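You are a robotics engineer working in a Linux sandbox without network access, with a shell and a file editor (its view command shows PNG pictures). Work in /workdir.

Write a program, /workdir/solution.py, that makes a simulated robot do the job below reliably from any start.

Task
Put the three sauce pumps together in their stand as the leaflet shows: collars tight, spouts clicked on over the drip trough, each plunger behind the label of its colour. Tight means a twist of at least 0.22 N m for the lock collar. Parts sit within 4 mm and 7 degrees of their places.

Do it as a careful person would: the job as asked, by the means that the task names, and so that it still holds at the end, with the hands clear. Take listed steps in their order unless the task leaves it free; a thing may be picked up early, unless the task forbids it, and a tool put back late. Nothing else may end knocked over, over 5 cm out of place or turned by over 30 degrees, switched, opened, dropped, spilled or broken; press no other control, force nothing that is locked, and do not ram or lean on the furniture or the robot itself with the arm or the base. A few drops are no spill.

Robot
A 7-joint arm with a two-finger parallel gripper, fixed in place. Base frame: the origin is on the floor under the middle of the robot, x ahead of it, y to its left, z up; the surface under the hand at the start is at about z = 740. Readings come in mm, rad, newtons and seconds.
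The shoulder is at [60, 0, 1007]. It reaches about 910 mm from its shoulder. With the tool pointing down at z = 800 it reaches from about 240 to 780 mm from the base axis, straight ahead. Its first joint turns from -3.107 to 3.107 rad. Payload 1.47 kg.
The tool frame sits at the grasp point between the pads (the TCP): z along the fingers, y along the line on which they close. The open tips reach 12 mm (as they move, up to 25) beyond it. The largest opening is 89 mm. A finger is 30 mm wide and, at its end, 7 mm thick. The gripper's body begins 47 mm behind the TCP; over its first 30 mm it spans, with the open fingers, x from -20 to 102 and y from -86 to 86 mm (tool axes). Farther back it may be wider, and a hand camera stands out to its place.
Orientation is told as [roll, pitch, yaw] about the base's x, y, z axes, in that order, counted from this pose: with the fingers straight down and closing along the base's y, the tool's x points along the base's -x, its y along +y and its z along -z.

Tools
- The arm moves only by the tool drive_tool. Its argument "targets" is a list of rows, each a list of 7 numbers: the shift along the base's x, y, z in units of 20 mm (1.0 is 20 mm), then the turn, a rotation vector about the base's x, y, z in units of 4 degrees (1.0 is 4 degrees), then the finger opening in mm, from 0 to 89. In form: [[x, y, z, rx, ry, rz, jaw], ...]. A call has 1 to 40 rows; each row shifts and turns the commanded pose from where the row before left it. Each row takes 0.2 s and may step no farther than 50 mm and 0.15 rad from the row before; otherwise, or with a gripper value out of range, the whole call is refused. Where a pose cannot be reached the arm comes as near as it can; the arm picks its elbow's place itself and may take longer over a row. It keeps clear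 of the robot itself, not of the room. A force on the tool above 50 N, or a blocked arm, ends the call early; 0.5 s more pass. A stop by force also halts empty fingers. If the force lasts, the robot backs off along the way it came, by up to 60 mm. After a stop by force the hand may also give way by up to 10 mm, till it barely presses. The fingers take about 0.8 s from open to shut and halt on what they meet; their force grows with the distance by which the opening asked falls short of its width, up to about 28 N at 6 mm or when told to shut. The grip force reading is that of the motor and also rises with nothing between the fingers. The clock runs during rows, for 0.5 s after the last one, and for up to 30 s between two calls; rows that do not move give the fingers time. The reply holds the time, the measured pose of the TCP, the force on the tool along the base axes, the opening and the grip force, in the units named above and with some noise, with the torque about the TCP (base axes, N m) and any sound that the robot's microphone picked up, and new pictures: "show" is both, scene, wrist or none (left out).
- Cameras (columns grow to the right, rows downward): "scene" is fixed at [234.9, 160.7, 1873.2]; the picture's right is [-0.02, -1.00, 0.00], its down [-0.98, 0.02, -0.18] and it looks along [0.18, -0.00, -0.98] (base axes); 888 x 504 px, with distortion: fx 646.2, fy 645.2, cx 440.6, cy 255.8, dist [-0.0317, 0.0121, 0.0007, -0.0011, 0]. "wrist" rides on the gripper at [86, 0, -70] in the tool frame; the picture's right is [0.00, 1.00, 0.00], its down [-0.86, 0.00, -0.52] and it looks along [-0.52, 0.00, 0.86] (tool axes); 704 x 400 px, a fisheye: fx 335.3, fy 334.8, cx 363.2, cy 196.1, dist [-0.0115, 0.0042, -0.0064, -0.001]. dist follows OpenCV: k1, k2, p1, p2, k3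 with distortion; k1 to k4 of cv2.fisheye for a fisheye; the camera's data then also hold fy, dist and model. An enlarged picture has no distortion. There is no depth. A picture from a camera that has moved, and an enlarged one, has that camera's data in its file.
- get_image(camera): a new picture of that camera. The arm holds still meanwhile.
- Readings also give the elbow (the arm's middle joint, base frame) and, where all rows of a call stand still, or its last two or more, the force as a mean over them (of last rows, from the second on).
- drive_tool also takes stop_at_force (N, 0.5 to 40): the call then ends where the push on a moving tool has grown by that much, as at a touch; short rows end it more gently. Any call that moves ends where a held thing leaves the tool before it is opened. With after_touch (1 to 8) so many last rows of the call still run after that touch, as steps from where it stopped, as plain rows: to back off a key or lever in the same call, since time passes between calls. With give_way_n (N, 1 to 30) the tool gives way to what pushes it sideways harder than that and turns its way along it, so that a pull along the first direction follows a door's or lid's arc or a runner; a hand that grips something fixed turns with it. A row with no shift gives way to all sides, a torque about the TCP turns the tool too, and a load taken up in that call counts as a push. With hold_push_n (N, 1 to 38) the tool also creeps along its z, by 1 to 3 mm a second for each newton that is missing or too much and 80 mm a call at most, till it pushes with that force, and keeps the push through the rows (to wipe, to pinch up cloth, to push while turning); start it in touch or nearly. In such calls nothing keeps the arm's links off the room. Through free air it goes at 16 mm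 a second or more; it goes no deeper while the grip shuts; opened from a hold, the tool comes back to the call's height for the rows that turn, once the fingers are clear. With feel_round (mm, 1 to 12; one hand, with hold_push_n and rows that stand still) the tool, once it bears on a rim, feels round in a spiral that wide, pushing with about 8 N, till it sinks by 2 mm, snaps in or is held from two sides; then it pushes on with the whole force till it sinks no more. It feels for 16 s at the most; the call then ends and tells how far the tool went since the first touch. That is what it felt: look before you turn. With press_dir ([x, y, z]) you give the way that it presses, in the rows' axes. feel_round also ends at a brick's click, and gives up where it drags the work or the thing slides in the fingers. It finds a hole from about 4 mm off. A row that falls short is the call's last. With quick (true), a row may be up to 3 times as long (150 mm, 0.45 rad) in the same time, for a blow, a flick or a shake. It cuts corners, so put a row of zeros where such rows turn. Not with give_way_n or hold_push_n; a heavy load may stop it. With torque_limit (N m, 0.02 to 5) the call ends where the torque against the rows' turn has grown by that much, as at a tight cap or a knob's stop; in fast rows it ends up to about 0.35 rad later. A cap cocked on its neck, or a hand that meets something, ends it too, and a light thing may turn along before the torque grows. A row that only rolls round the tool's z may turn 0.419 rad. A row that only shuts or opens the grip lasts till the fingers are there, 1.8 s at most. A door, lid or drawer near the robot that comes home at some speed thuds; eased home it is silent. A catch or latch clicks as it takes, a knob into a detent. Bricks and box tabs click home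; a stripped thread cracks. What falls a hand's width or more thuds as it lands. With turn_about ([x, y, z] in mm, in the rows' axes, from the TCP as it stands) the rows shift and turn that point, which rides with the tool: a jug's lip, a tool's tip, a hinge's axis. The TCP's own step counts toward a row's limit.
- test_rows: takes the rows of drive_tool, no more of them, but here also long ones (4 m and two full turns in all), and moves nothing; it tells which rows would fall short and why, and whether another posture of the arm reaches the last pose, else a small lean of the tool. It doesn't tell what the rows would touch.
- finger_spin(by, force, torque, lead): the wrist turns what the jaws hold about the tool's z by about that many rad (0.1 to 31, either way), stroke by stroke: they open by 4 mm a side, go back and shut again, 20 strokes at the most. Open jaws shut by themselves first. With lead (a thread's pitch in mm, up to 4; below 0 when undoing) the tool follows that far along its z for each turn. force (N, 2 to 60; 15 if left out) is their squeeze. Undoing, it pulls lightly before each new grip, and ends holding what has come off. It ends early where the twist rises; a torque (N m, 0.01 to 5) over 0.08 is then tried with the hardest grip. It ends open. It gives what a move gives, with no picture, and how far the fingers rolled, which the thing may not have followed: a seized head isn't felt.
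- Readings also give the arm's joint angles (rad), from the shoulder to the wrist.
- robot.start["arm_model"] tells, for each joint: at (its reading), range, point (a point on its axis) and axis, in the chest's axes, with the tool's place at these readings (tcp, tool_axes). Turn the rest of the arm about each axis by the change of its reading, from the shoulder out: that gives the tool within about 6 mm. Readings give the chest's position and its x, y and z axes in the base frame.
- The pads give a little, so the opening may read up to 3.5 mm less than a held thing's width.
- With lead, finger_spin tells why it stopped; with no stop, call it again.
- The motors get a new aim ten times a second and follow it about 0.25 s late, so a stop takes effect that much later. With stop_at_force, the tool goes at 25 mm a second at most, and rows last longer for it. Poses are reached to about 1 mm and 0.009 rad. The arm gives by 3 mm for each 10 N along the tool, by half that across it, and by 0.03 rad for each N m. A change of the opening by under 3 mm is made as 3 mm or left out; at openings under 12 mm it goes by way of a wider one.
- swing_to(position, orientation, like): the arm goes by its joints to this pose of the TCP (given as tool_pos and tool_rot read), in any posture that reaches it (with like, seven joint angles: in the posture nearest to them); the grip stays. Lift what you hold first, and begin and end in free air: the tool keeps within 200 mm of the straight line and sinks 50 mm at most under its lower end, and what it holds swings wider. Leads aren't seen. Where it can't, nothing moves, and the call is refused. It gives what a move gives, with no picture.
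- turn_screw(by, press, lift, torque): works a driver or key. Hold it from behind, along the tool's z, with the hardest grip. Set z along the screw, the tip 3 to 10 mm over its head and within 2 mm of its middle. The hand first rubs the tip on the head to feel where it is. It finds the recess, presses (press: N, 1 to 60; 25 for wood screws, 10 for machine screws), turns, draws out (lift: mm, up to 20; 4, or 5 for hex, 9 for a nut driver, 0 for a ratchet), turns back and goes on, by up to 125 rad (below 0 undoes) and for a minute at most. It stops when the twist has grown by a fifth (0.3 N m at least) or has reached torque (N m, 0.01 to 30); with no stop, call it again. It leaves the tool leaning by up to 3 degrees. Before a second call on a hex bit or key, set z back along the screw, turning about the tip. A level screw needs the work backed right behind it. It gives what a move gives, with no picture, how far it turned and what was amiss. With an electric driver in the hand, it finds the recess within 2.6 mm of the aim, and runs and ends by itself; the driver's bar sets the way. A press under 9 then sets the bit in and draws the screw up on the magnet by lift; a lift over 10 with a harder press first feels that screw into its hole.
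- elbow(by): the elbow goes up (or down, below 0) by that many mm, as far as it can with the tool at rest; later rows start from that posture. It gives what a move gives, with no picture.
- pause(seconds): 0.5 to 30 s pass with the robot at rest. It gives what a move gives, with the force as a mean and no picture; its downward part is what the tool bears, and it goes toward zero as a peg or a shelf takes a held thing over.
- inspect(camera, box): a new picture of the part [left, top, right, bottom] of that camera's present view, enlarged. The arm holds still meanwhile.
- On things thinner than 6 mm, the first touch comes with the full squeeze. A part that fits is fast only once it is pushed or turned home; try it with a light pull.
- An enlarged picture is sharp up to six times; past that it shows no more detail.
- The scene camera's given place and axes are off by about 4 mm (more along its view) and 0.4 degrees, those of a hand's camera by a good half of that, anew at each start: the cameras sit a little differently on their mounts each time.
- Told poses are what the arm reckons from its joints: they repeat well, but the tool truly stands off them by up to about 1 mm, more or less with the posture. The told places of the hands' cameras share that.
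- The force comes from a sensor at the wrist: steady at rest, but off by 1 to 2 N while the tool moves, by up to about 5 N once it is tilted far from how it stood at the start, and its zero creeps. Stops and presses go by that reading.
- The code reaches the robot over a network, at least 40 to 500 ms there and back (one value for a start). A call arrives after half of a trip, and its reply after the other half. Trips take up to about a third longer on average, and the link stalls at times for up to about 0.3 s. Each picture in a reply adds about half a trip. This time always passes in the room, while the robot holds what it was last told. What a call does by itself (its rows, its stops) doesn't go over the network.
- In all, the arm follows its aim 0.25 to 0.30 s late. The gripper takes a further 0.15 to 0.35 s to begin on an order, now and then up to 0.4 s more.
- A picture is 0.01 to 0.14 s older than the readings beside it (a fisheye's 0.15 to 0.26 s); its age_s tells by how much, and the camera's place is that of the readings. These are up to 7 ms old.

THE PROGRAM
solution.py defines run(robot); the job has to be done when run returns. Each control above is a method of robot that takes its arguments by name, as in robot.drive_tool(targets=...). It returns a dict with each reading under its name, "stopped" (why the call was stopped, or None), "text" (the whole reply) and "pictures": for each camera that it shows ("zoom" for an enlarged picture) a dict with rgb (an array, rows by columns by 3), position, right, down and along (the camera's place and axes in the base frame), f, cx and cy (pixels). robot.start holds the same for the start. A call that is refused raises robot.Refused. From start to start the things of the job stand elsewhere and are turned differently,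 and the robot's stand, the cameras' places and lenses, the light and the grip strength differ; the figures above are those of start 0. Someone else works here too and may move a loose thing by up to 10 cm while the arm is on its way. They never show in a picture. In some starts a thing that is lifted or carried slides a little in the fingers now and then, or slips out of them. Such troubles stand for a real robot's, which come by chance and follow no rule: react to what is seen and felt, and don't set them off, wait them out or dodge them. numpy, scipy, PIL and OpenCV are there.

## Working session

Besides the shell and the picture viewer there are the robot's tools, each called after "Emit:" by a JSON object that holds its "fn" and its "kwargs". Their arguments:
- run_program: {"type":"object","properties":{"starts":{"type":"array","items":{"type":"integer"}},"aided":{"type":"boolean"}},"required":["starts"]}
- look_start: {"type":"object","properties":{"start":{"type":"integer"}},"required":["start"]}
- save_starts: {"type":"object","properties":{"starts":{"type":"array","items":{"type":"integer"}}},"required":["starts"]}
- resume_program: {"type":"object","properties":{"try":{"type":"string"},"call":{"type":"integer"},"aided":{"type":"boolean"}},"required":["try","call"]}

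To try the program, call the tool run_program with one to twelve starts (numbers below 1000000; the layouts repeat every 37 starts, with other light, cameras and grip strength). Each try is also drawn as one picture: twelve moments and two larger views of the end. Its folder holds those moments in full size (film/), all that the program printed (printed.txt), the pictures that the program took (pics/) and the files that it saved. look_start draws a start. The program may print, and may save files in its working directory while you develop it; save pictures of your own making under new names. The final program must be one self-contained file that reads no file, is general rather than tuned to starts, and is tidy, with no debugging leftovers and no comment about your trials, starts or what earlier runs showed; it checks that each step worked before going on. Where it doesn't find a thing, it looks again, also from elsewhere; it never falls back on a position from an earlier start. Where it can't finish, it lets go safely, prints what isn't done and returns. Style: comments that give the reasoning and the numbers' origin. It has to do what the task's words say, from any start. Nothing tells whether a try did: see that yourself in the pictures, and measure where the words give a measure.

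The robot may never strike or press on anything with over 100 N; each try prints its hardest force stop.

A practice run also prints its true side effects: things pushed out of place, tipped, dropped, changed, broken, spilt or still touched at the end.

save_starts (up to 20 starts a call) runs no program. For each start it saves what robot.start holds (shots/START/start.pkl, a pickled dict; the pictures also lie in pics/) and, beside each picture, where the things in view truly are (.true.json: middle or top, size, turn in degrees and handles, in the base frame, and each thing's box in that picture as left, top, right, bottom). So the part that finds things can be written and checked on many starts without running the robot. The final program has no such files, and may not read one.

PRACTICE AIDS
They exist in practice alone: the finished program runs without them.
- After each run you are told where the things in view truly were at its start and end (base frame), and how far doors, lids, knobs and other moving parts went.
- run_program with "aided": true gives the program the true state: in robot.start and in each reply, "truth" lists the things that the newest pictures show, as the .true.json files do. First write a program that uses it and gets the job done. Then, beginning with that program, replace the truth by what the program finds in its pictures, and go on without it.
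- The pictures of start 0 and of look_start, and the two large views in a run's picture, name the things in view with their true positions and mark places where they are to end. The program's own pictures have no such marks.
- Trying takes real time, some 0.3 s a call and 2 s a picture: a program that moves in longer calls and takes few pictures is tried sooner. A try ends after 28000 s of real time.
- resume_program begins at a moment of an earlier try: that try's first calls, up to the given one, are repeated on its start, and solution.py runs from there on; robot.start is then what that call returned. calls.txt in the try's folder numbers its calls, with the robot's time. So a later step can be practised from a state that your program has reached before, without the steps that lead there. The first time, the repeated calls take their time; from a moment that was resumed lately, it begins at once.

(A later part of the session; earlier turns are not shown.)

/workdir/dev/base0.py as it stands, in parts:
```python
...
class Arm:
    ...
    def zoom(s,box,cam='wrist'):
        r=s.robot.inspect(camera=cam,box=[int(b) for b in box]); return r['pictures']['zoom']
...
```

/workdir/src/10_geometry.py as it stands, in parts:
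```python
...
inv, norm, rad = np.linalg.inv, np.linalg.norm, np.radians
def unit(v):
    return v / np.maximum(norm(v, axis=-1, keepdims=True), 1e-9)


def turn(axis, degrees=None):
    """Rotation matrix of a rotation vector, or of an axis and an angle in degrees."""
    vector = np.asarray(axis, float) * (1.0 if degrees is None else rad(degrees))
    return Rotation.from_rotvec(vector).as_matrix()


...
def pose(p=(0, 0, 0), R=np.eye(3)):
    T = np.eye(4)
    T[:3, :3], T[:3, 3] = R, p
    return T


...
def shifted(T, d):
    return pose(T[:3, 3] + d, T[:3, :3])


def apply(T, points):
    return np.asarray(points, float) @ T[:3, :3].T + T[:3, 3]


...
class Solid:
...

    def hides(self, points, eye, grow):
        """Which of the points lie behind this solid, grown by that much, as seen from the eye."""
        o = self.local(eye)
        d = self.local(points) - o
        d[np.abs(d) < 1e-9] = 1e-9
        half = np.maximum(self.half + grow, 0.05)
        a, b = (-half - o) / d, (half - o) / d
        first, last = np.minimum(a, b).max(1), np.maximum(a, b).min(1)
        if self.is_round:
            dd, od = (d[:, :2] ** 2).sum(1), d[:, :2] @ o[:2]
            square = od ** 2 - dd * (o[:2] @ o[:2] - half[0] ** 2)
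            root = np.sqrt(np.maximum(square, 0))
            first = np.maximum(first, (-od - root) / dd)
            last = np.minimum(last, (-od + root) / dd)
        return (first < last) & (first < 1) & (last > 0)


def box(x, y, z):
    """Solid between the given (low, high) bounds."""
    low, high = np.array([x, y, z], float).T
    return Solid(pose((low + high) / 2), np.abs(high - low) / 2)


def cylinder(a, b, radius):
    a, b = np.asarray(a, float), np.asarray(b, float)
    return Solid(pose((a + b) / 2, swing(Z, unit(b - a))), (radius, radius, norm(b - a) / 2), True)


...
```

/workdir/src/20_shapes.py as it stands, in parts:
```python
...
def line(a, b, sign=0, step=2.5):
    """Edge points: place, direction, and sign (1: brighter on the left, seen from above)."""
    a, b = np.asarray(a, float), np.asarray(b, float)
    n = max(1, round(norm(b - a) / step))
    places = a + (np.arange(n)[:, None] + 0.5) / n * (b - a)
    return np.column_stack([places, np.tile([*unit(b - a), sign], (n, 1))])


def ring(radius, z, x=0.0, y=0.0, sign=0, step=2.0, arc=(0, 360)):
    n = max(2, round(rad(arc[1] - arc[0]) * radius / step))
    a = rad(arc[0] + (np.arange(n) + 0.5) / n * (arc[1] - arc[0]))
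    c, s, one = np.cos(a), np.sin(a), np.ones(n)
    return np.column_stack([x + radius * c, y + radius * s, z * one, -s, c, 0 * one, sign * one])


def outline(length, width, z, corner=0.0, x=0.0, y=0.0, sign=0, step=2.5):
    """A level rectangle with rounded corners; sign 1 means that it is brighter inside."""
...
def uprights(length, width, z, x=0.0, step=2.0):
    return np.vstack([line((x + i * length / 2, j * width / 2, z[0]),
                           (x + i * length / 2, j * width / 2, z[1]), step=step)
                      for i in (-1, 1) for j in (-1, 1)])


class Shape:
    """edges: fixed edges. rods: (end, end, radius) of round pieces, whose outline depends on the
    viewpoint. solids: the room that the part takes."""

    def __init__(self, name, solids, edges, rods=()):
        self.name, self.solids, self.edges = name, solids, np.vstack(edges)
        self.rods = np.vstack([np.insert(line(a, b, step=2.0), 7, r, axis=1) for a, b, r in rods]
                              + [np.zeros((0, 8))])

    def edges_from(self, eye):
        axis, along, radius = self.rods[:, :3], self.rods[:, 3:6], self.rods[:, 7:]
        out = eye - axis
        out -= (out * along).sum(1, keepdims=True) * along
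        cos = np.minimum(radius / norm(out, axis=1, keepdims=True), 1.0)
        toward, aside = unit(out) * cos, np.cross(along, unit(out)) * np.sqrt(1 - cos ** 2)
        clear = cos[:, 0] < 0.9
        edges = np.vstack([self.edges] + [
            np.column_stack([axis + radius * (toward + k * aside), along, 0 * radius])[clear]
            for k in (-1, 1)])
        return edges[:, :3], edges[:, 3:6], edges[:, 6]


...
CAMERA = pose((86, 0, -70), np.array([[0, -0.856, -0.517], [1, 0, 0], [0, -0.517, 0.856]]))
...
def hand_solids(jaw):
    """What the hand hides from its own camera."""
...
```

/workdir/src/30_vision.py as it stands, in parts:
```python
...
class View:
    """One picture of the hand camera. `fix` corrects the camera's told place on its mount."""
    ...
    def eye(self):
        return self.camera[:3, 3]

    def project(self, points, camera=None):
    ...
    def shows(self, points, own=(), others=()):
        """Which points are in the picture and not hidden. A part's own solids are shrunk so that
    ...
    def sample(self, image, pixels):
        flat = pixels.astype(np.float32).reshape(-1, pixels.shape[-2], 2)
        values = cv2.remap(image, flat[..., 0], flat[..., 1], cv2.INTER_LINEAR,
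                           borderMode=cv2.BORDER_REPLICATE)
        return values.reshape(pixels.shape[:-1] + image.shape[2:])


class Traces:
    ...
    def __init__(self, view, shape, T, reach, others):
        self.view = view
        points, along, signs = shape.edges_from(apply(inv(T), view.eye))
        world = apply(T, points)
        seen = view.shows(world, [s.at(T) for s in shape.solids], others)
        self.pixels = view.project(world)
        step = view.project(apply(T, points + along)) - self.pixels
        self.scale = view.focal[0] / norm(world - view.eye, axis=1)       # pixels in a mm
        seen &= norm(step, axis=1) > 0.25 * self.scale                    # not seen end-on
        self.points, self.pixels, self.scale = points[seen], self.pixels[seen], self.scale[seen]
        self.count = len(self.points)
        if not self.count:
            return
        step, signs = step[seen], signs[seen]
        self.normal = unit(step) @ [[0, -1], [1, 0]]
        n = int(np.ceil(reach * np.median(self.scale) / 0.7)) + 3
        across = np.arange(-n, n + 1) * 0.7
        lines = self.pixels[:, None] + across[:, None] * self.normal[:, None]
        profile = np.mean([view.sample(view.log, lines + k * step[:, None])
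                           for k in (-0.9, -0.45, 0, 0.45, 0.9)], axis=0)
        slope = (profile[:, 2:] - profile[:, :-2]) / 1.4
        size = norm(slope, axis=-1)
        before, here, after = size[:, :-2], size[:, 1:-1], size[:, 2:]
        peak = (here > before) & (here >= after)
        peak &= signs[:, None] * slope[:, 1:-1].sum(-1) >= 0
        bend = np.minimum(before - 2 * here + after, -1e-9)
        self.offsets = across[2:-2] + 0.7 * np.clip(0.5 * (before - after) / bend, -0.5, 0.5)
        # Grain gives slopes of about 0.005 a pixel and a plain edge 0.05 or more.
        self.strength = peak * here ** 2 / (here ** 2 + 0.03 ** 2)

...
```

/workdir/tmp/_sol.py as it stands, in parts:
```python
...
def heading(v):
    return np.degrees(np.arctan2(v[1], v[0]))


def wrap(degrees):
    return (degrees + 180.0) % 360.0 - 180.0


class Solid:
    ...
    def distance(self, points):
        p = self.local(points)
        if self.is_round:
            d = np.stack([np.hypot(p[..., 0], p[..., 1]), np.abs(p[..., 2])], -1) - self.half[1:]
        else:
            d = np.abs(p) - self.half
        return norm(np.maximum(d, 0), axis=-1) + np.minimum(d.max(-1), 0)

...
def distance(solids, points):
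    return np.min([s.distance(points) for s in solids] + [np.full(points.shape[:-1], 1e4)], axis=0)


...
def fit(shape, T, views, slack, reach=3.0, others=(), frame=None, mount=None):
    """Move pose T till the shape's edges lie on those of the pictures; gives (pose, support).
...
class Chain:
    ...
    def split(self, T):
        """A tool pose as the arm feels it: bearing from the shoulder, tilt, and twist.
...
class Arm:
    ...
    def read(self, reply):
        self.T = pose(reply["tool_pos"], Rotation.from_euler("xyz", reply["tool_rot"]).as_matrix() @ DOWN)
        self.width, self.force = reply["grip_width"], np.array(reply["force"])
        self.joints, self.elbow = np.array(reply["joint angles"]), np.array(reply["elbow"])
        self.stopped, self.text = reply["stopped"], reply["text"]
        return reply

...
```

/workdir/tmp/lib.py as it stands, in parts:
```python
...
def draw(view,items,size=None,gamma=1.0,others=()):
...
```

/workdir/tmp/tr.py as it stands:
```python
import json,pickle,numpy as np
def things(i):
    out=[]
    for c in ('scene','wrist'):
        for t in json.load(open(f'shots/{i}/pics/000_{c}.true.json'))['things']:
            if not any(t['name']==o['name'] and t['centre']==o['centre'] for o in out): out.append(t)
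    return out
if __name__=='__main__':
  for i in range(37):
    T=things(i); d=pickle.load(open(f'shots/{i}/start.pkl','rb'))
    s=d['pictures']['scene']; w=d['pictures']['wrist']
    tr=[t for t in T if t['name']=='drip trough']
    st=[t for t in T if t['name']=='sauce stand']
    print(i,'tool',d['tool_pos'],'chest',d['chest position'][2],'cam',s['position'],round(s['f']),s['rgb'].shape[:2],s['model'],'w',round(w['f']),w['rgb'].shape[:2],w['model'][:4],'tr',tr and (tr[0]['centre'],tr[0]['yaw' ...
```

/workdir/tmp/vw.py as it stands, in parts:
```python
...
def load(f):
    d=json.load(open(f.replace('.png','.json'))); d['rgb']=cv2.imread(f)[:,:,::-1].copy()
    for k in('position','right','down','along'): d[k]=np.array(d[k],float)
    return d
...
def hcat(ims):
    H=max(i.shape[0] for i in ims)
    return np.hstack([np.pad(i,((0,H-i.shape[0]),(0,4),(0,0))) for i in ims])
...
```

View /workdir/tmp/m1.png

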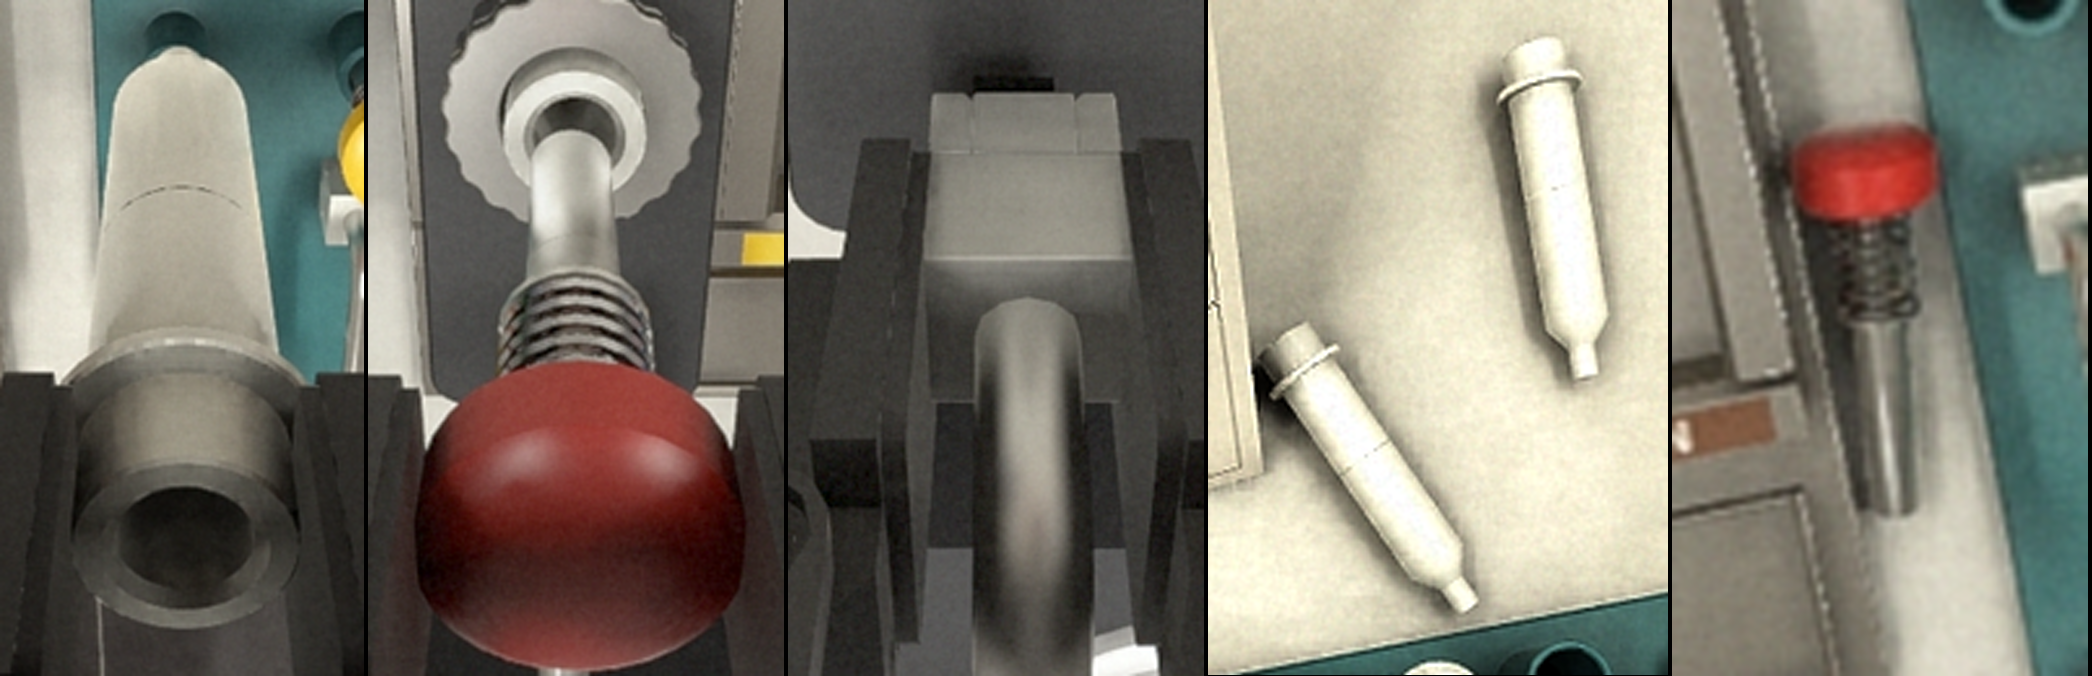

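```bash
cd /workdir && python3 - <<'EOF'
s=open('src/10_geometry.py').read()
s=s.replace('''    def hides(self, points, eye, grow):''','''    def skin(self, step=12.0):
        """Points on the surface, about that far apart."""
        ticks = [np.linspace(-h, h, 2 + int(2 * h / step)) for h in self.half]
        if self.is_round:
            points = [(self.half[0] * np.cos(a), self.half[0] * np.sin(a), z)
                      for a in rad(np.arange(0, 360, 30)) for z in ticks[2]]
        else:
            points = np.array(list(itertools.product(*ticks)))
            points = points[(np.abs(points) > self.half - 1e-6).any(1)]
        return apply(self.T, points)

    def hides(self, points, eye, grow):''')
open('src/10_geometry.py','w').write(s)

s=open('src/20_shapes.py').read()
i=s.index('class Shape:'); j=s.index('# ----',i)
new='''def spots(x, y, z):
    return np.array(list(itertools.product(*map(np.atleast_1d, (x, y, z)))), float)


class Shape:
    """What a thing looks like and what room it takes.

    edges: its fixed edges. rods: (end, end, radius) of round pieces, whose outline depends on the
    viewpoint. tone, paint: its colour, and points that show it. period: the turn about its z after
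    which it looks the same (0 if round). fallen: the other ways in which it can come to rest.
    """

    def __init__(self, name, solids, edges, tone, paint, rods=(), period=360, fallen=()):
        self.name, self.solids, self.edges = name, solids, np.vstack(edges)
        self.tone, self.paint, self.period = tone, paint, period
        self.rods = np.vstack([np.insert(line(a, b, step=2.0), 7, r, axis=1) for a, b, r in rods]
                              + [np.zeros((0, 8))])
        self.skin = np.vstack([s.skin() for s in solids])
        self.middle = (self.skin.min(0) + self.skin.max(0)) / 2
        self.radius = norm(self.skin - self.middle, axis=1).max()
        # Each rest is a pose that has the middle over the origin and the lowest point at z = 0.
        self.rests = [pose((*(-R @ self.middle)[:2], -(self.skin @ R[2]).min()), R)
                      for R in [np.eye(3), *fallen]]
        self.likes = [pose(R=turn(Z, a)) for a in range(0, 360, period or 15)]

    def at(self, T):
        return [s.at(T) for s in self.solids]

    def edges_from(self, eye):
        axis, along, radius = self.rods[:, :3], self.rods[:, 3:6], self.rods[:, 7:]
        out = eye - axis
        out -= (out * along).sum(1, keepdims=True) * along
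        cos = np.minimum(radius / norm(out, axis=1, keepdims=True), 1.0)
        toward, aside = unit(out) * cos, np.cross(along, unit(out)) * np.sqrt(1 - cos ** 2)
        clear = cos[:, 0] < 0.9
        edges = np.vstack([self.edges] + [
            np.column_stack([axis + radius * (toward + k * aside), along, 0 * radius])[clear]
            for k in (-1, 1)])
        return edges[:, :3], edges[:, 3:6], edges[:, 6]


TABLE, MAT = 740.0, 8.0                 # the table's height and the thickness of its two mats
PITCH = 90.0                            # between the stand's three bays
BAYS = (PITCH, 0.0, -PITCH)
LABELS = [spots([-39.6, -31.4], y + np.linspace(-33, 33, 6), 38) for y in BAYS]
STAND = Shape(
    "stand",
    [box((-113, 113), (-140, 140), (0, 10)), box((-41.5, 111.5), (-134.5, 134.5), (0, 38))],
    [outline(11, 76, 38, x=-35.5, y=y) for y in BAYS]
    + [outline(153, 269, 38, x=35)] + [outline(129.4, 64.4, 38, x=35, y=y) for y in BAYS],
    "coloured", np.vstack(LABELS))
TROUGH = Shape(
    "drip trough",
    [box((-20, 20), (-125, 125), (0, 20))],
    [outline(40, 250, 20, 5), outline(40, 250, 0, 5)],
    "dark", spots([-13, 13], np.linspace(-115, 115, 9), 10), period=180,
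    fallen=[turn(Y, 90), turn(Y, 180)])
JAR = Shape(
    "jar",
    [box((-60, 60), (y - 1.25, y + 1.25), (0, 110)) for y in (-26.75, 26.75)]
    + [box((x - 1.25, x + 1.25), (-28, 28), (0, 110)) for x in (-58.75, 58.75)]
    + [box((-60, 60), (-28, 28), (0, 3))],
    [outline(120, 56, 110, 7, sign=1), outline(115, 51, 110, 4.5, sign=-1), outline(120, 56, 0, 7)],
    "pale", spots([-48, -16, 16, 48], [-18, 18], [15, 100]), period=180,
    rods=[((x, y, 4), (x, y, 106), 7) for x in (-53, 53) for y in (-21, 21)],
    fallen=[turn(X, 90), turn(Y, 90), turn(X, 180)])
NECK, PORT = 18.0, -40.0                # where they are along the lid
LID = Shape(
    "lid",
    [box((-62, 62), (-30, 30), (8, 16)), box((-57, 57), (-25, 25), (0, 8)),
     cylinder((NECK, 0, 16), (NECK, 0, 27), 16), box((PORT - 5, PORT + 5), (-5, 5), (16, 25))],
    [outline(122.4, 58.4, 16, 7.2, sign=1), ring(15.7, 27, NECK, sign=1),
     ring(13.7, 27, NECK, sign=-1), outline(7, 7, 25, x=PORT, sign=1, step=1.2)],
    "dark", spots([-52, -25, 0, 25, 52], [-22, 22], 12), fallen=[turn(Y, 182)])
BARREL = Shape(
    "barrel",
    [cylinder((0, 0, 21), (0, 0, 129), 12), cylinder((0, 0, 113), (0, 0, 116), 16),
     cylinder((0, 0, 0), (0, 0, 21), 5)],
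    [ring(12, 129, step=1.5), ring(7.2, 129, sign=-1, step=1.2), ring(16, 116), ring(12, 21),
     ring(5, 0, step=1.0)],
    "pale", np.vstack([ring(10, 127, step=7)[:, :3], ring(8, 100, step=12)[:, :3]]), period=0,
    rods=[((0, 0, 23), (0, 0, 112), 12), ((0, 0, 117), (0, 0, 128), 12), ((0, 0, 1), (0, 0, 11), 5)],
    fallen=[turn(Y, 87.5)])
COLLAR = Shape(
    "collar",
    [cylinder((0, 0, 0), (0, 0, 16), 22.8)],
    [ring(22.3, 16), ring(13.2, 16, step=1.0), ring(22.3, 0)],
    "pale", ring(18, 15, step=8)[:, :3], period=0, rods=[((0, 0, 1), (0, 0, 15), 22.5)],
    fallen=[turn(Y, 90), turn(Y, 180)])
SPOUT = Shape(
    "spout",
    [box((-10, 10), (-10, 10), (0, 28)), cylinder((0, 0, 28), (0, 0, 52), 5),
     cylinder((-2, 0, 54), (-72, 0, 54), 5), cylinder((-74, 0, 38), (-74, 0, 52), 5)],
    [outline(20, 20, 28, step=1.3), outline(20, 20, 0), uprights(20, 20, (1, 27))],
    "pale", np.vstack([spots([-7, 7], [-7, 7], [8, 25]), spots([-15, -30, -45, -60], 0, 54)]),
    rods=[((0, 0, 30), (0, 0, 42), 5), ((-12, 0, 54), (-62, 0, 54), 5),
          ((-74, 0, 38), (-74, 0, 43), 5)],
    fallen=[turn(X, 93), turn(X, -93)])
PLUNGER = Shape(
    "plunger",
    [cylinder((0, 0, 80), (0, 0, 91), 17), cylinder((0, 0, 50), (0, 0, 80), 9.7),
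     cylinder((0, 0, 0), (0, 0, 50), 6.5)],
    [ring(16.8, 90, step=1.5), ring(16.8, 80, step=1.5), ring(6.4, 0, step=1.0)],
    "coloured", np.vstack([ring(12, 86, step=8)[:, :3], ring(5, 86, step=8)[:, :3]]), period=0,
    rods=[((0, 0, 2), (0, 0, 48), 6.4), ((0, 0, 80), (0, 0, 90), 16.8)], fallen=[turn(Y, 82.5)])

# Things that are only in the way: the mat with the holders, the leaflet and the laundry basket.
HOLDERS = [(x, y, r, top) for x, r, top in ((122, 15.7, 59), (68, 10.8, 43)) for y in (97, 35, -27)]
TRAY = Shape(
    "tray",
    [box((-145, 145), (-125, 125), (0, MAT))]
    + [cylinder((x, y, MAT), (x, y, top), r) for x, y, r, top in HOLDERS],
    [outline(290, 250, MAT, sign=-1)] + [ring(r, top, x, y) for x, y, r, top in HOLDERS],
    "teal", spots(np.linspace(-140, 140, 5), [-70, 4, 66, 118], MAT))
LEAN = turn(Y, 30)
LEAFLET = Shape(
    "leaflet",
    [box((0, 4), (-210, 210), (0, 310)).at(pose(R=LEAN)), box((0, 185), (-210, 210), (0, 4)),
     box((90, 170), (-170, 170), (0, 160))],
    [line(LEAN @ (0, -201, z), LEAN @ (0, 201, z), step=5) for z in (16, 102.5, 189.5)]
    + [line(LEAN @ (0, y, 102.5 if abs(y) == 100.5 else 16), LEAN @ (0, y, 189.5), step=3)
       for y in (-201, -100.5, 0, 100.5, 201)],
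    "pale", spots(0, np.linspace(-190, 190, 7), [12, 100]) @ LEAN.T)
BASKET = Shape(
    "basket",
    [box((-145, 145), (-110, 110), (0, 90))],
    [outline(288, 218, 88, 20, sign=1, step=4), outline(280, 210, 88, 16, sign=-1, step=4)],
    "pale", outline(284, 214, 88, 18, step=50)[:, :3], period=180)


'''
s=s[:i]+new+s[j:]
open('src/20_shapes.py','w').write(s)

s=open('src/30_vision.py').read()
s=s.replace("seen = view.shows(world, [s.at(T) for s in shape.solids], others)","seen = view.shows(world, shape.at(T), others)")
open('src/30_vision.py','w').write(s)
EOF
cat > src/35_search.py <<'EOF'

# ---------------------------------------------------------------------------------------------
# Finding things: their colours, and a search for their outlines in a picture from above.
# ---------------------------------------------------------------------------------------------

def table_white(views):
    """The table's colour, which tells the light's brightness and cast: it is most of what is
    bright and nearly grey."""
    rgb = np.concatenate([view.rgb[::8, ::8].reshape(-1, 3) for view in views])
    rgb = rgb[(np.ptp(rgb, axis=1) < 0.3 * rgb.max(1)) & (rgb.max(1) < 253)]
    return np.median(rgb[rgb[:, 1] >= 0.75 * np.percentile(rgb[:, 1], 90)], axis=0)


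def has_tone(rgb, tone):
    """For colours relative to the table's. The mats have half as much red as green, and even the
    brown knob has 1.5 times as much red as blue; the lids are a third as bright as the table."""
    r, g, b = np.moveaxis(rgb + 0.04, -1, 0)
    teal, coloured = g > 1.3 * r, r > 1.3 * b
    grey = ~teal & ~coloured
    return {"teal": teal, "coloured": coloured & (r > 0.2),
            "dark": grey & (g < 0.6), "pale": grey & (g > 0.3)}[tone]


def colour_name(rgb):
    """Red has little green or blue, yellow much green and little blue, brown some of both."""
    r, g, b = np.median(rgb, axis=0)
    known = {"red": (0.25, 0.25), "yellow": (0.8, 0.25), "brown": (0.62, 0.5)}
    return min(known, key=lambda name: norm(np.array([g, b]) / r - known[name]))


class Chart:
    """A picture laid flat on the table, about a point, as maps of edges by direction and of tones.
    What is higher up looks the same there, only enlarged about the point under the camera."""

    BINS = 24

    def __init__(self, view, white, centre, radius):
        self.eye, self.white = view.eye, white
        self.cell = max(0.8, (self.eye[2] - TABLE) / view.focal[0])
        ticks = np.arange(-radius, radius, self.cell)
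        self.corner, self.size = np.asarray(centre[:2]) - radius, 2 * radius
        grid = np.dstack(np.broadcast_arrays(centre[0] + ticks, centre[1] + ticks[:, None], TABLE))
        pixels = view.project(grid)
        coarse = view.shows(grid[::8, ::8].reshape(-1, 3)).reshape(grid[::8, ::8].shape[:2])
        self.seen = cv2.resize(cv2.erode(coarse.astype(np.uint8), None), grid.shape[:2]) > 0
        self.rgb, log = view.sample(view.rgb, pixels) / white, view.sample(view.log, pixels)
        dx, dy = (cv2.Sobel(log, -1, *order, scale=1 / 8) for order in ((1, 0), (0, 1)))
        xx, yy, xy = (dx * dx).sum(2), (dy * dy).sum(2), (dx * dy).sum(2)
        across = 0.5 * np.arctan2(2 * xy, xx - yy)
        across += np.pi * (np.cos(across) * dx.sum(2) + np.sin(across) * dy.sum(2) < 0)
        self.across, self.strength = across, (xx + yy) / (xx + yy + 0.02 ** 2)
        self.maps = {}

    def map(self, key):
        """How well each place suits a tone, or an edge (direction, signed or not), from 0 to 100."""
        if key not in self.maps:
            if isinstance(key, str):
                image = has_tone(self.rgb, key)
            else:
                cos = np.cos(self.across - np.float32(key[0] * 2 * np.pi / self.BINS))
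                image = self.strength * np.square(np.square(np.maximum(cos, 0) if key[1] else cos)) ** 2
            self.maps[key] = np.where(self.seen, 100 * image, 35).astype(np.uint8)
        return self.maps[key]

    def layer(self, key, z, cell, border):
        """That map for things at height z, on a grid of this cell with a border round it."""
        image = self.map(key)
        gain = (self.eye[2] - TABLE) / (self.eye[2] - z)
        if not isinstance(key, str):
            image = cv2.dilate(image, np.ones((1 + 2 * round(0.6 * cell / self.cell),) * 2, np.uint8))
        start = self.eye[:2] + (self.corner - border * cell - self.eye[:2]) * gain - self.corner
        M = np.column_stack([np.eye(2) * cell * gain, start]) / self.cell
        size = int(self.size / cell) + 2 * border
        return cv2.warpAffine(image, M, (size, size), borderValue=35,
                              flags=cv2.INTER_LINEAR | cv2.WARP_INVERSE_MAP)

    def search(self, shape, rest, level, most):
        """The likeliest poses of the shape at this rest on a surface at this level, with scores."""
        T = shifted(rest, level * Z)
        above = np.array([0.0, 0.0, 1e5])
        points, along, signs = shape.edges_from(apply(inv(T), above))
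        points, along, signs = apply(T, points), along @ T[:3, :3].T, signs * (T[2, 2] > 0.9)
        # An upright edge has no direction of its own when seen from above.
        keep = (np.abs(along[:, 2]) < 0.9) & ~np.any(
            [s.hides(points, above, -0.7) for s in shape.at(T)], axis=0)
        keep = np.flatnonzero(keep)
        keep = keep[np.unique(np.linspace(0, len(keep) - 1, 90).astype(int))]
        across = np.arctan2(along[keep, 1], along[keep, 0]) + np.where(signs[keep] < 0, -1, 1) * np.pi / 2
        points = np.vstack([points[keep], apply(T, shape.paint)])
        reach = norm(points[:, :2], axis=1).max()
        cell = max(1.5, reach / 35)
        border, size = int(reach / cell) + 2, int(self.size / cell)
        period = shape.period if abs(T[2, 2]) > 0.9 else 360
        yaws = np.arange(0, max(period, 1), np.degrees(1.6 * cell / reach))
        layers, best, best_yaw = {}, np.zeros((size, size), np.uint32), np.zeros((size, size))
        for yaw in yaws:
            cells = np.round(points @ turn(Z, yaw).T[:, :2] / cell).astype(int) + border
            bins = np.round((across + rad(yaw)) * self.BINS / 2 / np.pi).astype(int)
            keys = [(k % self.BINS, True) if sign else (k % (self.BINS // 2), False)
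                    for k, sign in zip(bins, signs[keep])] + [shape.tone] * len(shape.paint)
            sums = np.zeros((2, size, size), np.uint16)
            for key, (i, j), z in zip(keys, cells, np.round(points[:, 2] / 3) * 3):
                if (key, z) not in layers:
                    layers[key, z] = self.layer(key, z, cell, border)
                sums[int(isinstance(key, str))] += layers[key, z][j:j + size, i:i + size]
            score = sums[0].astype(np.uint32) * sums[1]
            best_yaw[score > best] = yaw
            np.maximum(best, score, out=best)
        best = best.astype(np.float32) / (1e4 * len(keep) * len(shape.paint))
        found = []
        while len(found) < most and best.max() > 0.33:
            j, i = np.unravel_index(best.argmax(), best.shape)
            place = (*(self.corner + cell * np.array([i, j])), 0)
            found.append((best[j, i], pose(place, turn(Z, best_yaw[j, i])) @ T))
            cv2.circle(best, (int(i), int(j)), int(max(15, reach / 4) / cell), 0, -1)
        return found
EOF
cat >> tmp/lib.py <<'EOF'
def views_of(run,sel=None,jaw=89):
    fs=sorted(glob.glob(f'/workdir/runs/{run}/pics/*zoom.png'))
    if sel is not None: fs=fs[sel] if isinstance(sel,slice) else [f for f in fs if int(os.path.basename(f).split('_')[0]) in sel]
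    out=[]
    for f in fs:
        v=View(load(f),np.eye(4)); v.tool=v.told@inv(CAMERA); v.jaw=jaw; v.hand=[s.at(v.tool) for s in hand_solids(jaw)]; out.append(v)
    return out
EOF
cat > tmp/d1.py <<'EOF'
from lib import *
import time
V=views_of(sys.argv[1],slice(0,6))
w=table_white(V); print(w)
v=V[int(sys.argv[2])]
t=time.time(); c=Chart(v,w,v.eye,440); print('chart',time.time()-t)
items=[]
for sh in (STAND,TRAY,LEAFLET,BASKET,TROUGH,JAR,LID,BARREL,COLLAR,SPOUT,PLUNGER):
    for k,r in enumerate(sh.rests):
        t=time.time(); f=c.search(sh,r,740 if sh in (STAND,TRAY,LEAFLET,BASKET) else 745,5)
        print(sh.name,k,'%.2fs'%(time.time()-t),[(round(float(s),2),*apply(T,sh.middle)[:2].round().astype(int).tolist()) for s,T in f])
EOF
python3 tmp/d1.py 012_start19 2
```

```text
[235. 230. 211.]
chart 0.08923029899597168
stand 0 0.12s [(0.37, 342, 357), (0.36, 927, 93), (0.33, 873, 49)]
tray 0 0.14s [(0.71, 540, 141), (0.51, 496, 97), (0.45, 501, 179), (0.44, 583, 103), (0.4, 474, 234)]
leaflet 0 0.18s [(0.76, 551, 543), (0.74, 626, 481), (0.69, 533, 326), (0.69, 601, 369), (0.69, 564, 412)]Traceback (most recent call last):
  File "/workdir/tmp/d1.py", line 10, in <module>
    t=time.time(); f=c.search(sh,r,740 if sh in (STAND,TRAY,LEAFLET,BASKET) else 745,5)
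                     ~~~~~~~~^^^^^^^^^^^^^^^^^^^^^^^^^^^^^^^^^^^^^^^^^^^^^^^^^^^^^^^^^^
  File "/workdir/tmp/_sol.py", line 570, in search
    keep = keep[np.unique(np.linspace(0, len(keep) - 1, 90).astype(int))]
           ~~~~^^^^^^^^^^^^^^^^^^^^^^^^^^^^^^^^^^^^^^^^^^^^^^^^^^^^^^^^^^
IndexError: index -1 is out of bounds for axis 0 with size 0
```

```bash
cd /workdir && sed -i 's/(-110, 110), (0, 90))/(-110, 110), (0, 88))/' src/20_shapes.py && sed -i 's/cell = max(1.5, reach \/ 35)/cell = np.clip(reach \/ 35, 1.5, 2.5)/' src/35_search.py && python3 tmp/d1.py 012_start19 2; cat > tmp/a.py <<'EOF'
from lib import *
V=views_of('012_start19',slice(0,6)); w=table_white(V); v=V[2]
m=np.zeros(v.rgb.shape,np.uint8)
for t,c in (('teal',(128,128,0)),('coloured',(0,0,255)),('pale',(200,200,200))): m[has_tone(v.rgb/w,t)]=c
m[has_tone(v.rgb/w,'dark')]//=2
c=Chart(v,w,v.eye,440)
its=[(sh,c.search(sh,sh.rests[0],740,1)[0][1]) for sh in (STAND,TRAY,LEAFLET)]
cv2.imwrite('tmp/m1.png',hcat([draw(v,its,900),cv2.resize(m,(900,900))]))
EOF
python3 tmp/a.py
```

```text
[235. 230. 211.]
chart 0.08857607841491699
stand 0 0.43s [(0.47, 341, 358), (0.33, 921, 95), (0.33, 403, 292)]
tray 0 0.48s [(0.57, 541, 145), (0.41, 493, 98), (0.35, 498, 175)]
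leaflet 0 0.75s [(0.7, 546, 548), (0.62, 626, 485), (0.59, 701, 418), (0.55, 501, 585), (0.55, 686, 122)]
basket 0 0.22s [(0.43, 408, 400), (0.39, 456, 400), (0.36, 558, 452), (0.35, 618, 522), (0.34, 351, 345)]
drip trough 0 0.15s [(0.55, 283, 102), (0.54, 243, 145), (0.53, 191, 202), (0.53, 311, 75), (0.52, 216, 172)]
drip trough 1 0.28s [(0.6, 251, 152), (0.6, 221, 182), (0.58, 303, 102), (0.58, 278, 125), (0.56, 331, 70)]
drip trough 2 0.15s [(0.55, 283, 105), (0.54, 246, 140), (0.54, 216, 178), (0.53, 191, 202), (0.52, 311, 80)]
jar 0 0.20s [(0.63, 442, 309), (0.59, 453, 320), (0.52, 427, 323), (0.51, 394, 376), (0.5, 403, 347)]
jar 1 0.26s [(0.84, 377, 373), (0.84, 425, 324), (0.83, 444, 306), (0.8, 391, 359), (0.71, 411, 347)]
jar 2 0.43s [(0.83, 443, 313), (0.78, 454, 323), (0.74, 433, 325), (0.74, 392, 368), (0.73, 404, 356)]
jar 3 0.20s [(0.84, 440, 309), (0.78, 453, 321), (0.75, 433, 321), (0.7, 385, 365), (0.7, 402, 349)]
lid 0 0.34s [(0.38, 727, -16), (0.38, 267, 93), (0.36, 233, 138), (0.35, 321, 8), (0.35, 222, 162)]Traceback (most recent call last):
  File "/workdir/tmp/d1.py", line 10, in <module>
    t=time.time(); f=c.search(sh,r,740 if sh in (STAND,TRAY,LEAFLET,BASKET) else 745,5)
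                     ~~~~~~~~^^^^^^^^^^^^^^^^^^^^^^^^^^^^^^^^^^^^^^^^^^^^^^^^^^^^^^^^^^
  File "/workdir/tmp/_sol.py", line 570, in search
    keep = keep[np.unique(np.linspace(0, len(keep) - 1, 90).astype(int))]
           ~~~~^^^^^^^^^^^^^^^^^^^^^^^^^^^^^^^^^^^^^^^^^^^^^^^^^^^^^^^^^^
IndexError: index -1 is out of bounds for axis 0 with size 0
```

View /workdir/tmp/m1.png

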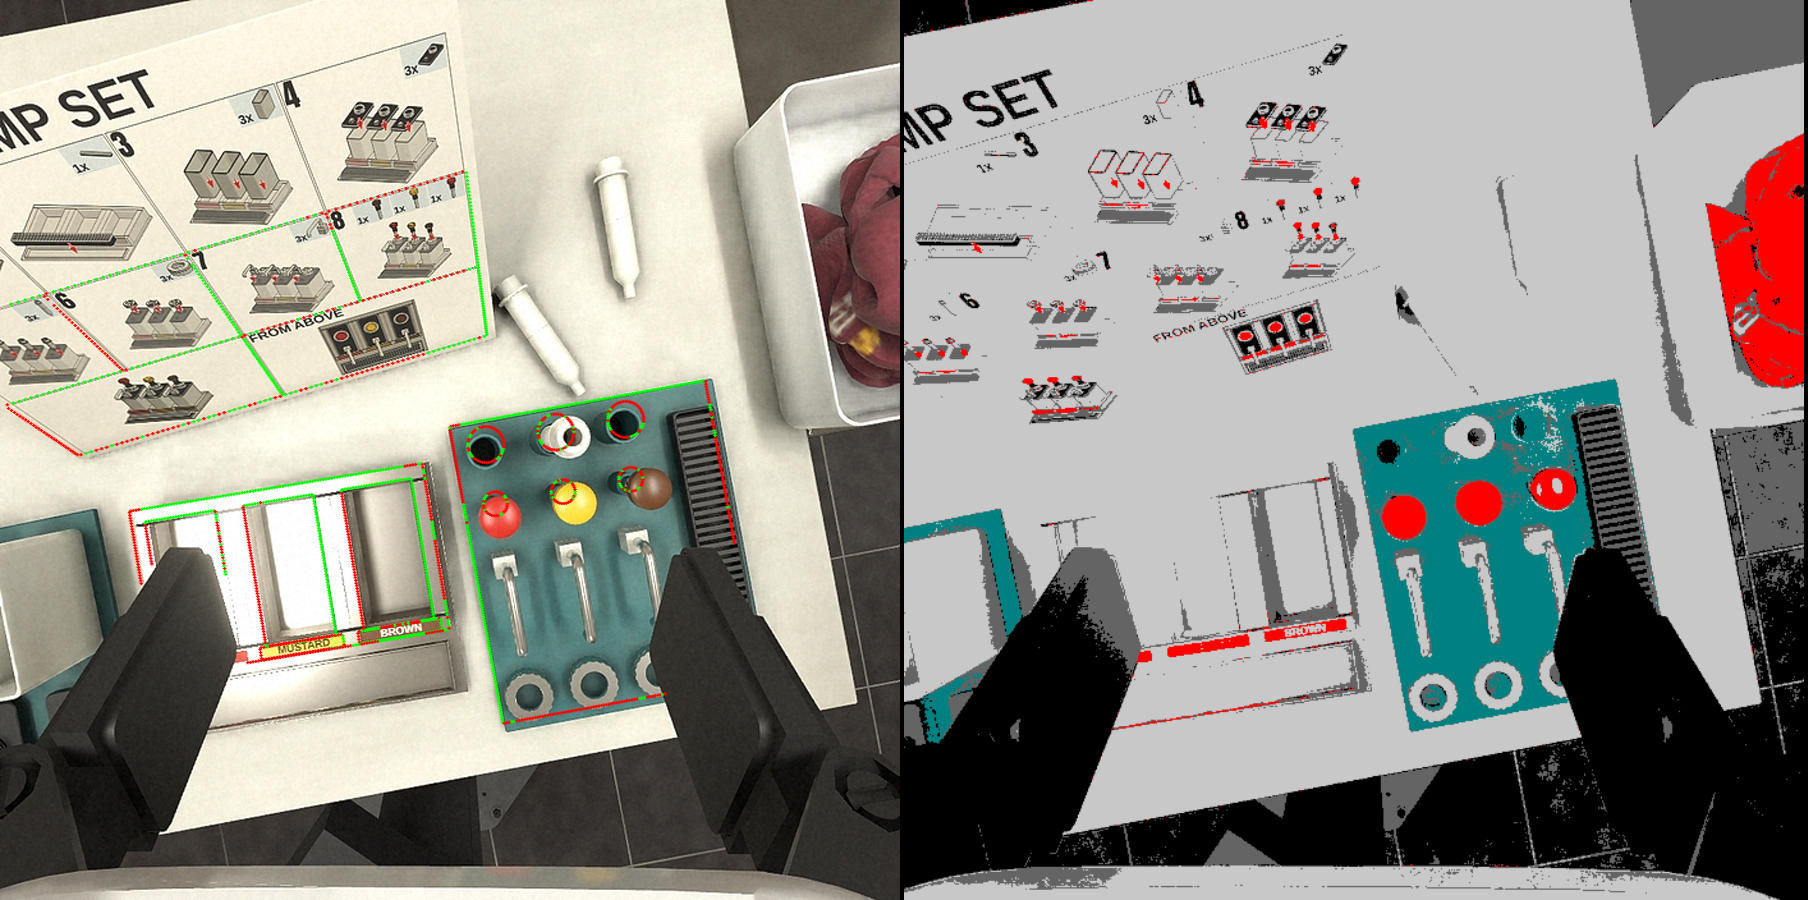

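```bash
cd /workdir && python3 - <<'EOF'
s=open('src/20_shapes.py').read()
s=s.replace('''     ring(13.7, 27, NECK, sign=-1), outline(7, 7, 25, x=PORT, sign=1, step=1.2)],''','''     ring(13.7, 27, NECK, sign=-1), outline(7, 7, 25, x=PORT, sign=1, step=1.2),
     outline(124, 60, 8, 8), ring(13, 0, NECK, step=1.0)],''')
open('src/20_shapes.py','w').write(s)
s=open('src/35_search.py').read()
s=s.replace('''    def __init__(self, view, white, centre, radius):
        self.eye, self.white = view.eye, white
''','''    def __init__(self, view, white, centre, radius):
        self.view, self.eye = view, view.eye
''')
s=s.replace('''        coarse = view.shows(grid[::8, ::8].reshape(-1, 3)).reshape(grid[::8, ::8].shape[:2])
        self.seen = cv2.resize(cv2.erode(coarse.astype(np.uint8), None), grid.shape[:2]) > 0
''','''        self.coarse = grid[2::5, 2::5]
''')
s=s.replace('''        self.maps = {}

''','''        self.leave_out([])

    def leave_out(self, solids):
        """Blank what these known solids cover, so that their edges are not found a second time."""
        seen = self.view.shows(self.coarse.reshape(-1, 3), others=solids).astype(np.uint8)
        self.seen = cv2.resize(seen.reshape(self.coarse.shape[:2]), self.across.shape) > 0
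        self.maps = {}

''')
open('src/35_search.py','w').write(s)
EOF
cat > src/40_world.py <<'EOF'

# ---------------------------------------------------------------------------------------------
# What is known to be where.
# ---------------------------------------------------------------------------------------------

FIXTURES = (STAND, TRAY, LEAFLET, BASKET)
COUNTS = {STAND: 1, TRAY: 1, LEAFLET: 1, BASKET: 1,
          JAR: 3, LID: 3, TROUGH: 1, PLUNGER: 3, BARREL: 3, COLLAR: 3, SPOUT: 3}
PLAIN, DOUBTFUL = 0.5, 0.35             # scores of a thing that is plainly, or perhaps, there


class Thing:
    def __init__(self, shape, T, colour=None):
        self.shape, self.T, self.colour = shape, T, colour
        self.base = self.seat = None    # once put in: the thing that it sits on, and how

    @property
    def name(self):
        return f"{self.colour} {self.shape.name}" if self.colour else self.shape.name

    @property
    def middle(self):
        return apply(self.T, self.shape.middle)

    @property
    def solids(self):
        return self.shape.at(self.T)


class World:
    def __init__(self):
        self.things, self.white = [], None

    def of(self, shape):
        return [t for t in self.things if t.shape is shape]

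    def solids(self, but=(), near=None, within=0.0):
        return [s for t in self.things if t not in but for s in t.solids
                if near is None or s.distance(near) < within]

    def between(self, views, place, radius, but=()):
        """The solids that may hide something within this radius of the place from these views."""
        rays = np.vstack([np.linspace(place, view.eye, 25) for view in views])
        return [s for s in self.solids(but) if s.distance(rays).min() < radius + 12]

    def colours(self, points, views, others=()):
        """The colours, relative to the table's, at those of the points that the views show."""
        return np.vstack([view.sample(view.rgb, view.project(points))[view.shows(points, (), others)]
                          for view in views]) / self.white

    def judge(self, shape, T, views, shift=5.0, tilt=2.0, reach=4.0, but=()):
        """Fit the shape near pose T; gives the pose, and a score by its edges and its colour."""
        middle = apply(T, shape.middle)
        others = self.between(views, middle, shape.radius, but)
        views = [v for v in views if v.shows(apply(T, shape.paint), (), others).mean() > 0.35]
        if not views:
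            return T, None
        slack = [shift, shift, 1.5 if shape in FIXTURES else 4.0] + [tilt, tilt, 5.0]
        T, support = fit(shape, T, views, slack, reach, others, frame=pose(middle))
        colours = self.colours(apply(T, shape.paint), views, others)
        return T, support * (has_tone(colours, shape.tone).mean() if len(colours) else 0.0)

    def overlaps(self, shape, T, but=()):
        """Whether the shape would reach into a known thing by more than a fit's error."""
        skin = apply(T, np.vstack([shape.skin, shape.paint]))
        for t in self.things:
            if t not in but and norm(t.middle - skin.mean(0)) < t.shape.radius + shape.radius:
                solids = t.solids[:1] if t.shape is TRAY else t.solids
                if distance(solids, skin).min() < -3.5 and t.shape is not TRAY:
                    return True
                if t.shape is shape and norm(t.middle - apply(T, shape.middle)) < 15:
                    return True
        return False

    def find(self, shape, charts, rests, least, level=None, tilt=2.0):
        """Search the charts for such things of this shape as are missing, and add the best."""
        missing = COUNTS[shape] - len(self.of(shape))
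        if not missing or not rests:
            return
        if level is None:
            level = TABLE if shape in FIXTURES else TABLE + MAT / 2
        views, leads = [chart.view for chart in charts], []
        for chart in charts:
            chart.leave_out([s for t in self.things for s in t.solids
                             if t.shape is not TRAY and t.middle[2] > level - 5])
            leads += [lead for rest in rests for lead in chart.search(shape, rest, level, missing + 3)]
        tried, judged = [], []
        for _, T in sorted(leads, key=lambda lead: -lead[0]):
            ends = apply(T, shape.skin[[0, -1]] if shape.period == 360 else [shape.middle])
            if self.overlaps(shape, T) or any(np.abs(ends - e).max() < 5 for e in tried):
                continue
            tried.append(ends)
            judged.append(self.judge(shape, T, views, tilt=0.3 if shape in FIXTURES else tilt))
            if len(judged) >= 3 * missing + 3:
                break
        for T, score in sorted(judged, key=lambda result: -(result[1] or 0)):
            if DEBUG: print("   ", shape.name, apply(T, shape.middle).round(), T[2, 2].round(2), round(score or 0, 2))
            if missing and (score or 0) > least and not self.overlaps(shape, T):
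                colours = self.colours(apply(T, shape.paint), views, self.solids())
                self.things.append(Thing(shape, T, colour_name(colours) if shape is PLUNGER else None))
                missing -= 1

    def take_stock(self, charts):
        """Plain finds come first, as they keep doubtful ones off their edges."""
        for shape in COUNTS:
            self.find(shape, charts, shape.rests[:1], DOUBTFUL if shape in FIXTURES else PLAIN)
        for shape in COUNTS:
            self.find(shape, charts, shape.rests, DOUBTFUL, tilt=5.0)
DEBUG = False
EOF
cat > tmp/d2.py <<'EOF'
from lib import *
import time,re
from tr import things
def check(W,start):
    names={'sauce stand':STAND,'sauce jar':JAR,'pump lid':LID,'pump barrel':BARREL,'drip trough':TROUGH,'lock collar':COLLAR,'pump spout':SPOUT}
    out=[]
    for t in things(start%37):
        sh=names.get(t['name'],PLUNGER if 'plunger' in t['name'] else None)
        if sh is None: continue
        c=[x for x in W.of(sh) if sh is not PLUNGER or x.name==t['name']]
        if not c: out.append(t['name']+' MISSING'); continue
        x=min(c,key=lambda x:norm(x.middle-t['centre'])); d=x.middle-t['centre']
        dy=wrap(heading(x.T[:3,0])-t['yaw']-90) if sh.period==360 else 0
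        if norm(d)>4.5 or abs(dy)>3: out.append(f"{x.name} {d.round()} {dy:.0f}")
    return out
if __name__=='__main__':
  S.DEBUG=len(sys.argv)==2
  for run in sys.argv[1:]:
    V=views_of(run,slice(0,6)); W=World(); W.white=table_white(V)
    t=time.time(); C=[Chart(v,W.white,v.eye,440) for v in V]; W.take_stock(C)
    print(run,'%.0fs'%(time.time()-t),{k.name:len(W.of(k)) for k in COUNTS if len(W.of(k))!=COUNTS[k]},check(W,int(run.split('start')[1])))
    pickle.dump([(t.shape.name,t.T,t.colour) for t in W.things],open(f'tmp/world_{run}.pkl','wb'))
    cv2.imwrite(f'tmp/w_{run}.png',hcat([draw(v,[(t.shape,t.T) for t in W.things],600) for v in V if v.shows(np.array([t.middle for t in W.things])).sum()>5][:4]))
EOF
python3 tmp/d2.py 012_start19 | awk '{printf "%s;", $0} END {print ""}' | sed 's/  */ /g'
```

```text
 stand [341. 357. 754.] 1.0 0.65; stand [403. 291. 754.] 1.0 0.39; stand [279. 423. 758.] 1.0 0.28; stand [286. 313. 757.] 1.0 0.25; stand [948. 57. 758.] 1.0 0.23; stand [892. 88. 758.] 1.0 0.18; tray [533. 138. 767.] 1.0 0.36; tray [541. 145. 765.] 1.0 0.31; tray [541. 130. 766.] 1.0 0.27; tray [494. 97. 769.] 1.0 0.16; tray [573. 105. 771.] 1.0 0.13; leaflet [547. 549. 874.] 1.0 0.72; leaflet [625. 485. 871.] 1.0 0.49; leaflet [469. 613. 872.] 1.0 0.47; leaflet [703. 419. 870.] 1.0 0.45; leaflet [ 482. -545. 874.] 1.0 0.33; leaflet [ 612. -391. 876.] 1.0 0.3; basket [913. 88. 781.] 1.0 0.54; basket [ 370. -582. 789.] 1.0 0.46; basket [ 370. -534. 790.] 1.0 0.44; basket [ 735. -286. 786.] 1.0 0.31; basket [ 629. -582. 786.] 1.0 0.25; basket [ 627. -430. 788.] 1.0 0.2; jar [214. 553. 798.] 1.0 0.56; jar [ 95. 694. 798.] 1.0 0.55; jar [152. 614. 799.] 1.0 0.54; jar [224. 563. 798.] 1.0 0.45; jar [ 797. -178. 785.] 1.0 0.42; jar [ 839. -100. 802.] 1.0 0.4; jar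 [828. -88. 801.] 1.0 0.37; jar [163. 625. 798.] 1.0 0.37; jar [176. 590. 800.] 1.0 0.35; jar [196. 534. 798.] 1.0 0.33; jar [198. 583. 800.] 1.0 0.3; jar [588. 39. 805.] 1.0 0.18; lid [ 47. 506. 748.] 1.0 0.76; lid [111. 445. 756.] 1.0 0.62; lid [-17. 569. 754.] 1.0 0.6; lid [786. -47. 745.] 1.0 0.39; lid [811. -73. 745.] 1.0 0.38; lid [ 857. -115. 741.] 1.0 0.38; lid [ 452. -203. 760.] 1.0 0.32; lid [ 356. -335. 754.] 1.0 0.3; lid [763. -26. 757.] 1.0 0.29; lid [787. -44. 754.] 1.0 0.23; lid [ 721. -114. 754.] 1.0 0.21; lid [ 622. -248. 764.] 1.0 0.17; drip trough [449. -68. 747.] 1.0 0.64; drip trough [607. 67. 757.] 1.0 0.62; drip trough [386. -4. 747.] 1.0 0.54; drip trough [688. -96. 755.] 1.0 0.32; drip trough [ 651. -133. 753.] 1.0 0.28; drip trough [ 608. -210. 755.] 1.0 0.25; plunger [515. 258. 792.] 1.0 0.9; plunger [560. 214. 792.] 1.0 0.84; plunger [604. 172. 791.] 1.0 0.6; plunger [ 66. 933. 789.] 1.0 0.45; plunger [ 80. 898. 790.] 1.0 0.43; plunger [ 96. 925. 790.] 1.0 0.29; plunger [ 77. 830. 792.] 1.0 0.27; plunger [115. 848. 783.] 1.0 0.26; plunger [111. 828. 796.] 1.0 0.25; plunger [150. 840. 793.] 1.0 0.12; plunger [125. 811. 799.] 1.0 0.11; plunger [163. 829. 790.] 1.0 0.07; barrel [598. 252. 809.] 1.0 0.75; barrel [510. 45. 807.] 1.0 0.43; barrel [ 9. 711. 810.] 1.0 0.26; barrel [ 512. -300. 802.] 1.0 0.26; barrel [ 623. -153. 812.] 1.0 0.24; barrel [500. -10. 806.] 1.0 0.22; barrel [472. 79. 806.] 1.0 0.22; barrel [440. 118. 806.] 1.0 0.22; barrel [419. 172. 805.] 1.0 0.21; barrel [ 400. -288. 810.] 1.0 0.18; barrel [454. 133. 814.] 1.0 0.16; barrel [656. 71. 810.] 1.0 0.16; collar [433. 87. 754.] 1.0 0.82; collar [477. 43. 755.] 1.0 0.77; collar [389. 130. 754.] 1.0 0.76; collar [655. 118. 755.] 1.0 0.39; collar [635. 83. 749.] 1.0 0.34; collar [536.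 3. 752.] 1.0 0.33; collar [645. 96. 753.] 1.0 0.33; collar [679. 129. 754.] 1.0 0.31; collar [678. 141. 753.] 1.0 0.31; collar [626. 81. 753.] 1.0 0.3; collar [658. 106. 749.] 1.0 0.3; collar [642. 104. 751.] 1.0 0.29; spout [454. 195. 771.] 1.0 0.78; spout [541. 108. 772.] 1.0 0.72; spout [541. 108. 772.] 1.0 0.71; spout [498. 151. 770.] 1.0 0.69; spout [769. 9. 776.] 0.99 0.36; spout [651. -75. 774.] 1.0 0.33; spout [651. -89. 769.] 1.0 0.31; spout [444. 206. 772.] 1.0 0.29; spout [ 638. -101. 768.] 1.0 0.27; spout [668. -71. 773.] 1.0 0.27; spout [ 604. -135. 773.] 1.0 0.26; spout [ 622. -120. 773.] 1.0 0.26; barrel [676. 309. 751.] 0.03 0.74; barrel [799. 304. 752.] 0.06 0.62; barrel [573. 22. 758.] 0.0 0.44; barrel [596. 46. 758.] 0.04 0.38; barrel [ 189. -452. 752.] 0.03 0.32; barrel [708. -11. 763.] 0.08 0.3; barrel [ 463. -500. 753.] 0.07 0.29; barrel [667. -53. 749.] 0.12 0.25; barrel [651. 114. 762.] 0.12 0.19;012_start19 42s {} ['stand [-0. 1. -5.] -0', 'jar [-1. 1. -5.] 0', 'jar [-0. 1. -4.] 0', 'jar [-1. 1. -5.] 0', 'lid [ -0. -0. -13.] -0', 'lid [-1. 2. -7.] -1', 'lid [-0. 1. -5.] -0', 'barrel [-4. -3. -2.] 0', 'drip trough [-161. -137. -11.] 0', 'spout [-0. 0. -5.] 1'];/workdir/tmp/_sol.py:200: RuntimeWarning: divide by zero encountered in divide
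  cos = np.minimum(radius / norm(out, axis=1, keepdims=True), 1.0)
```

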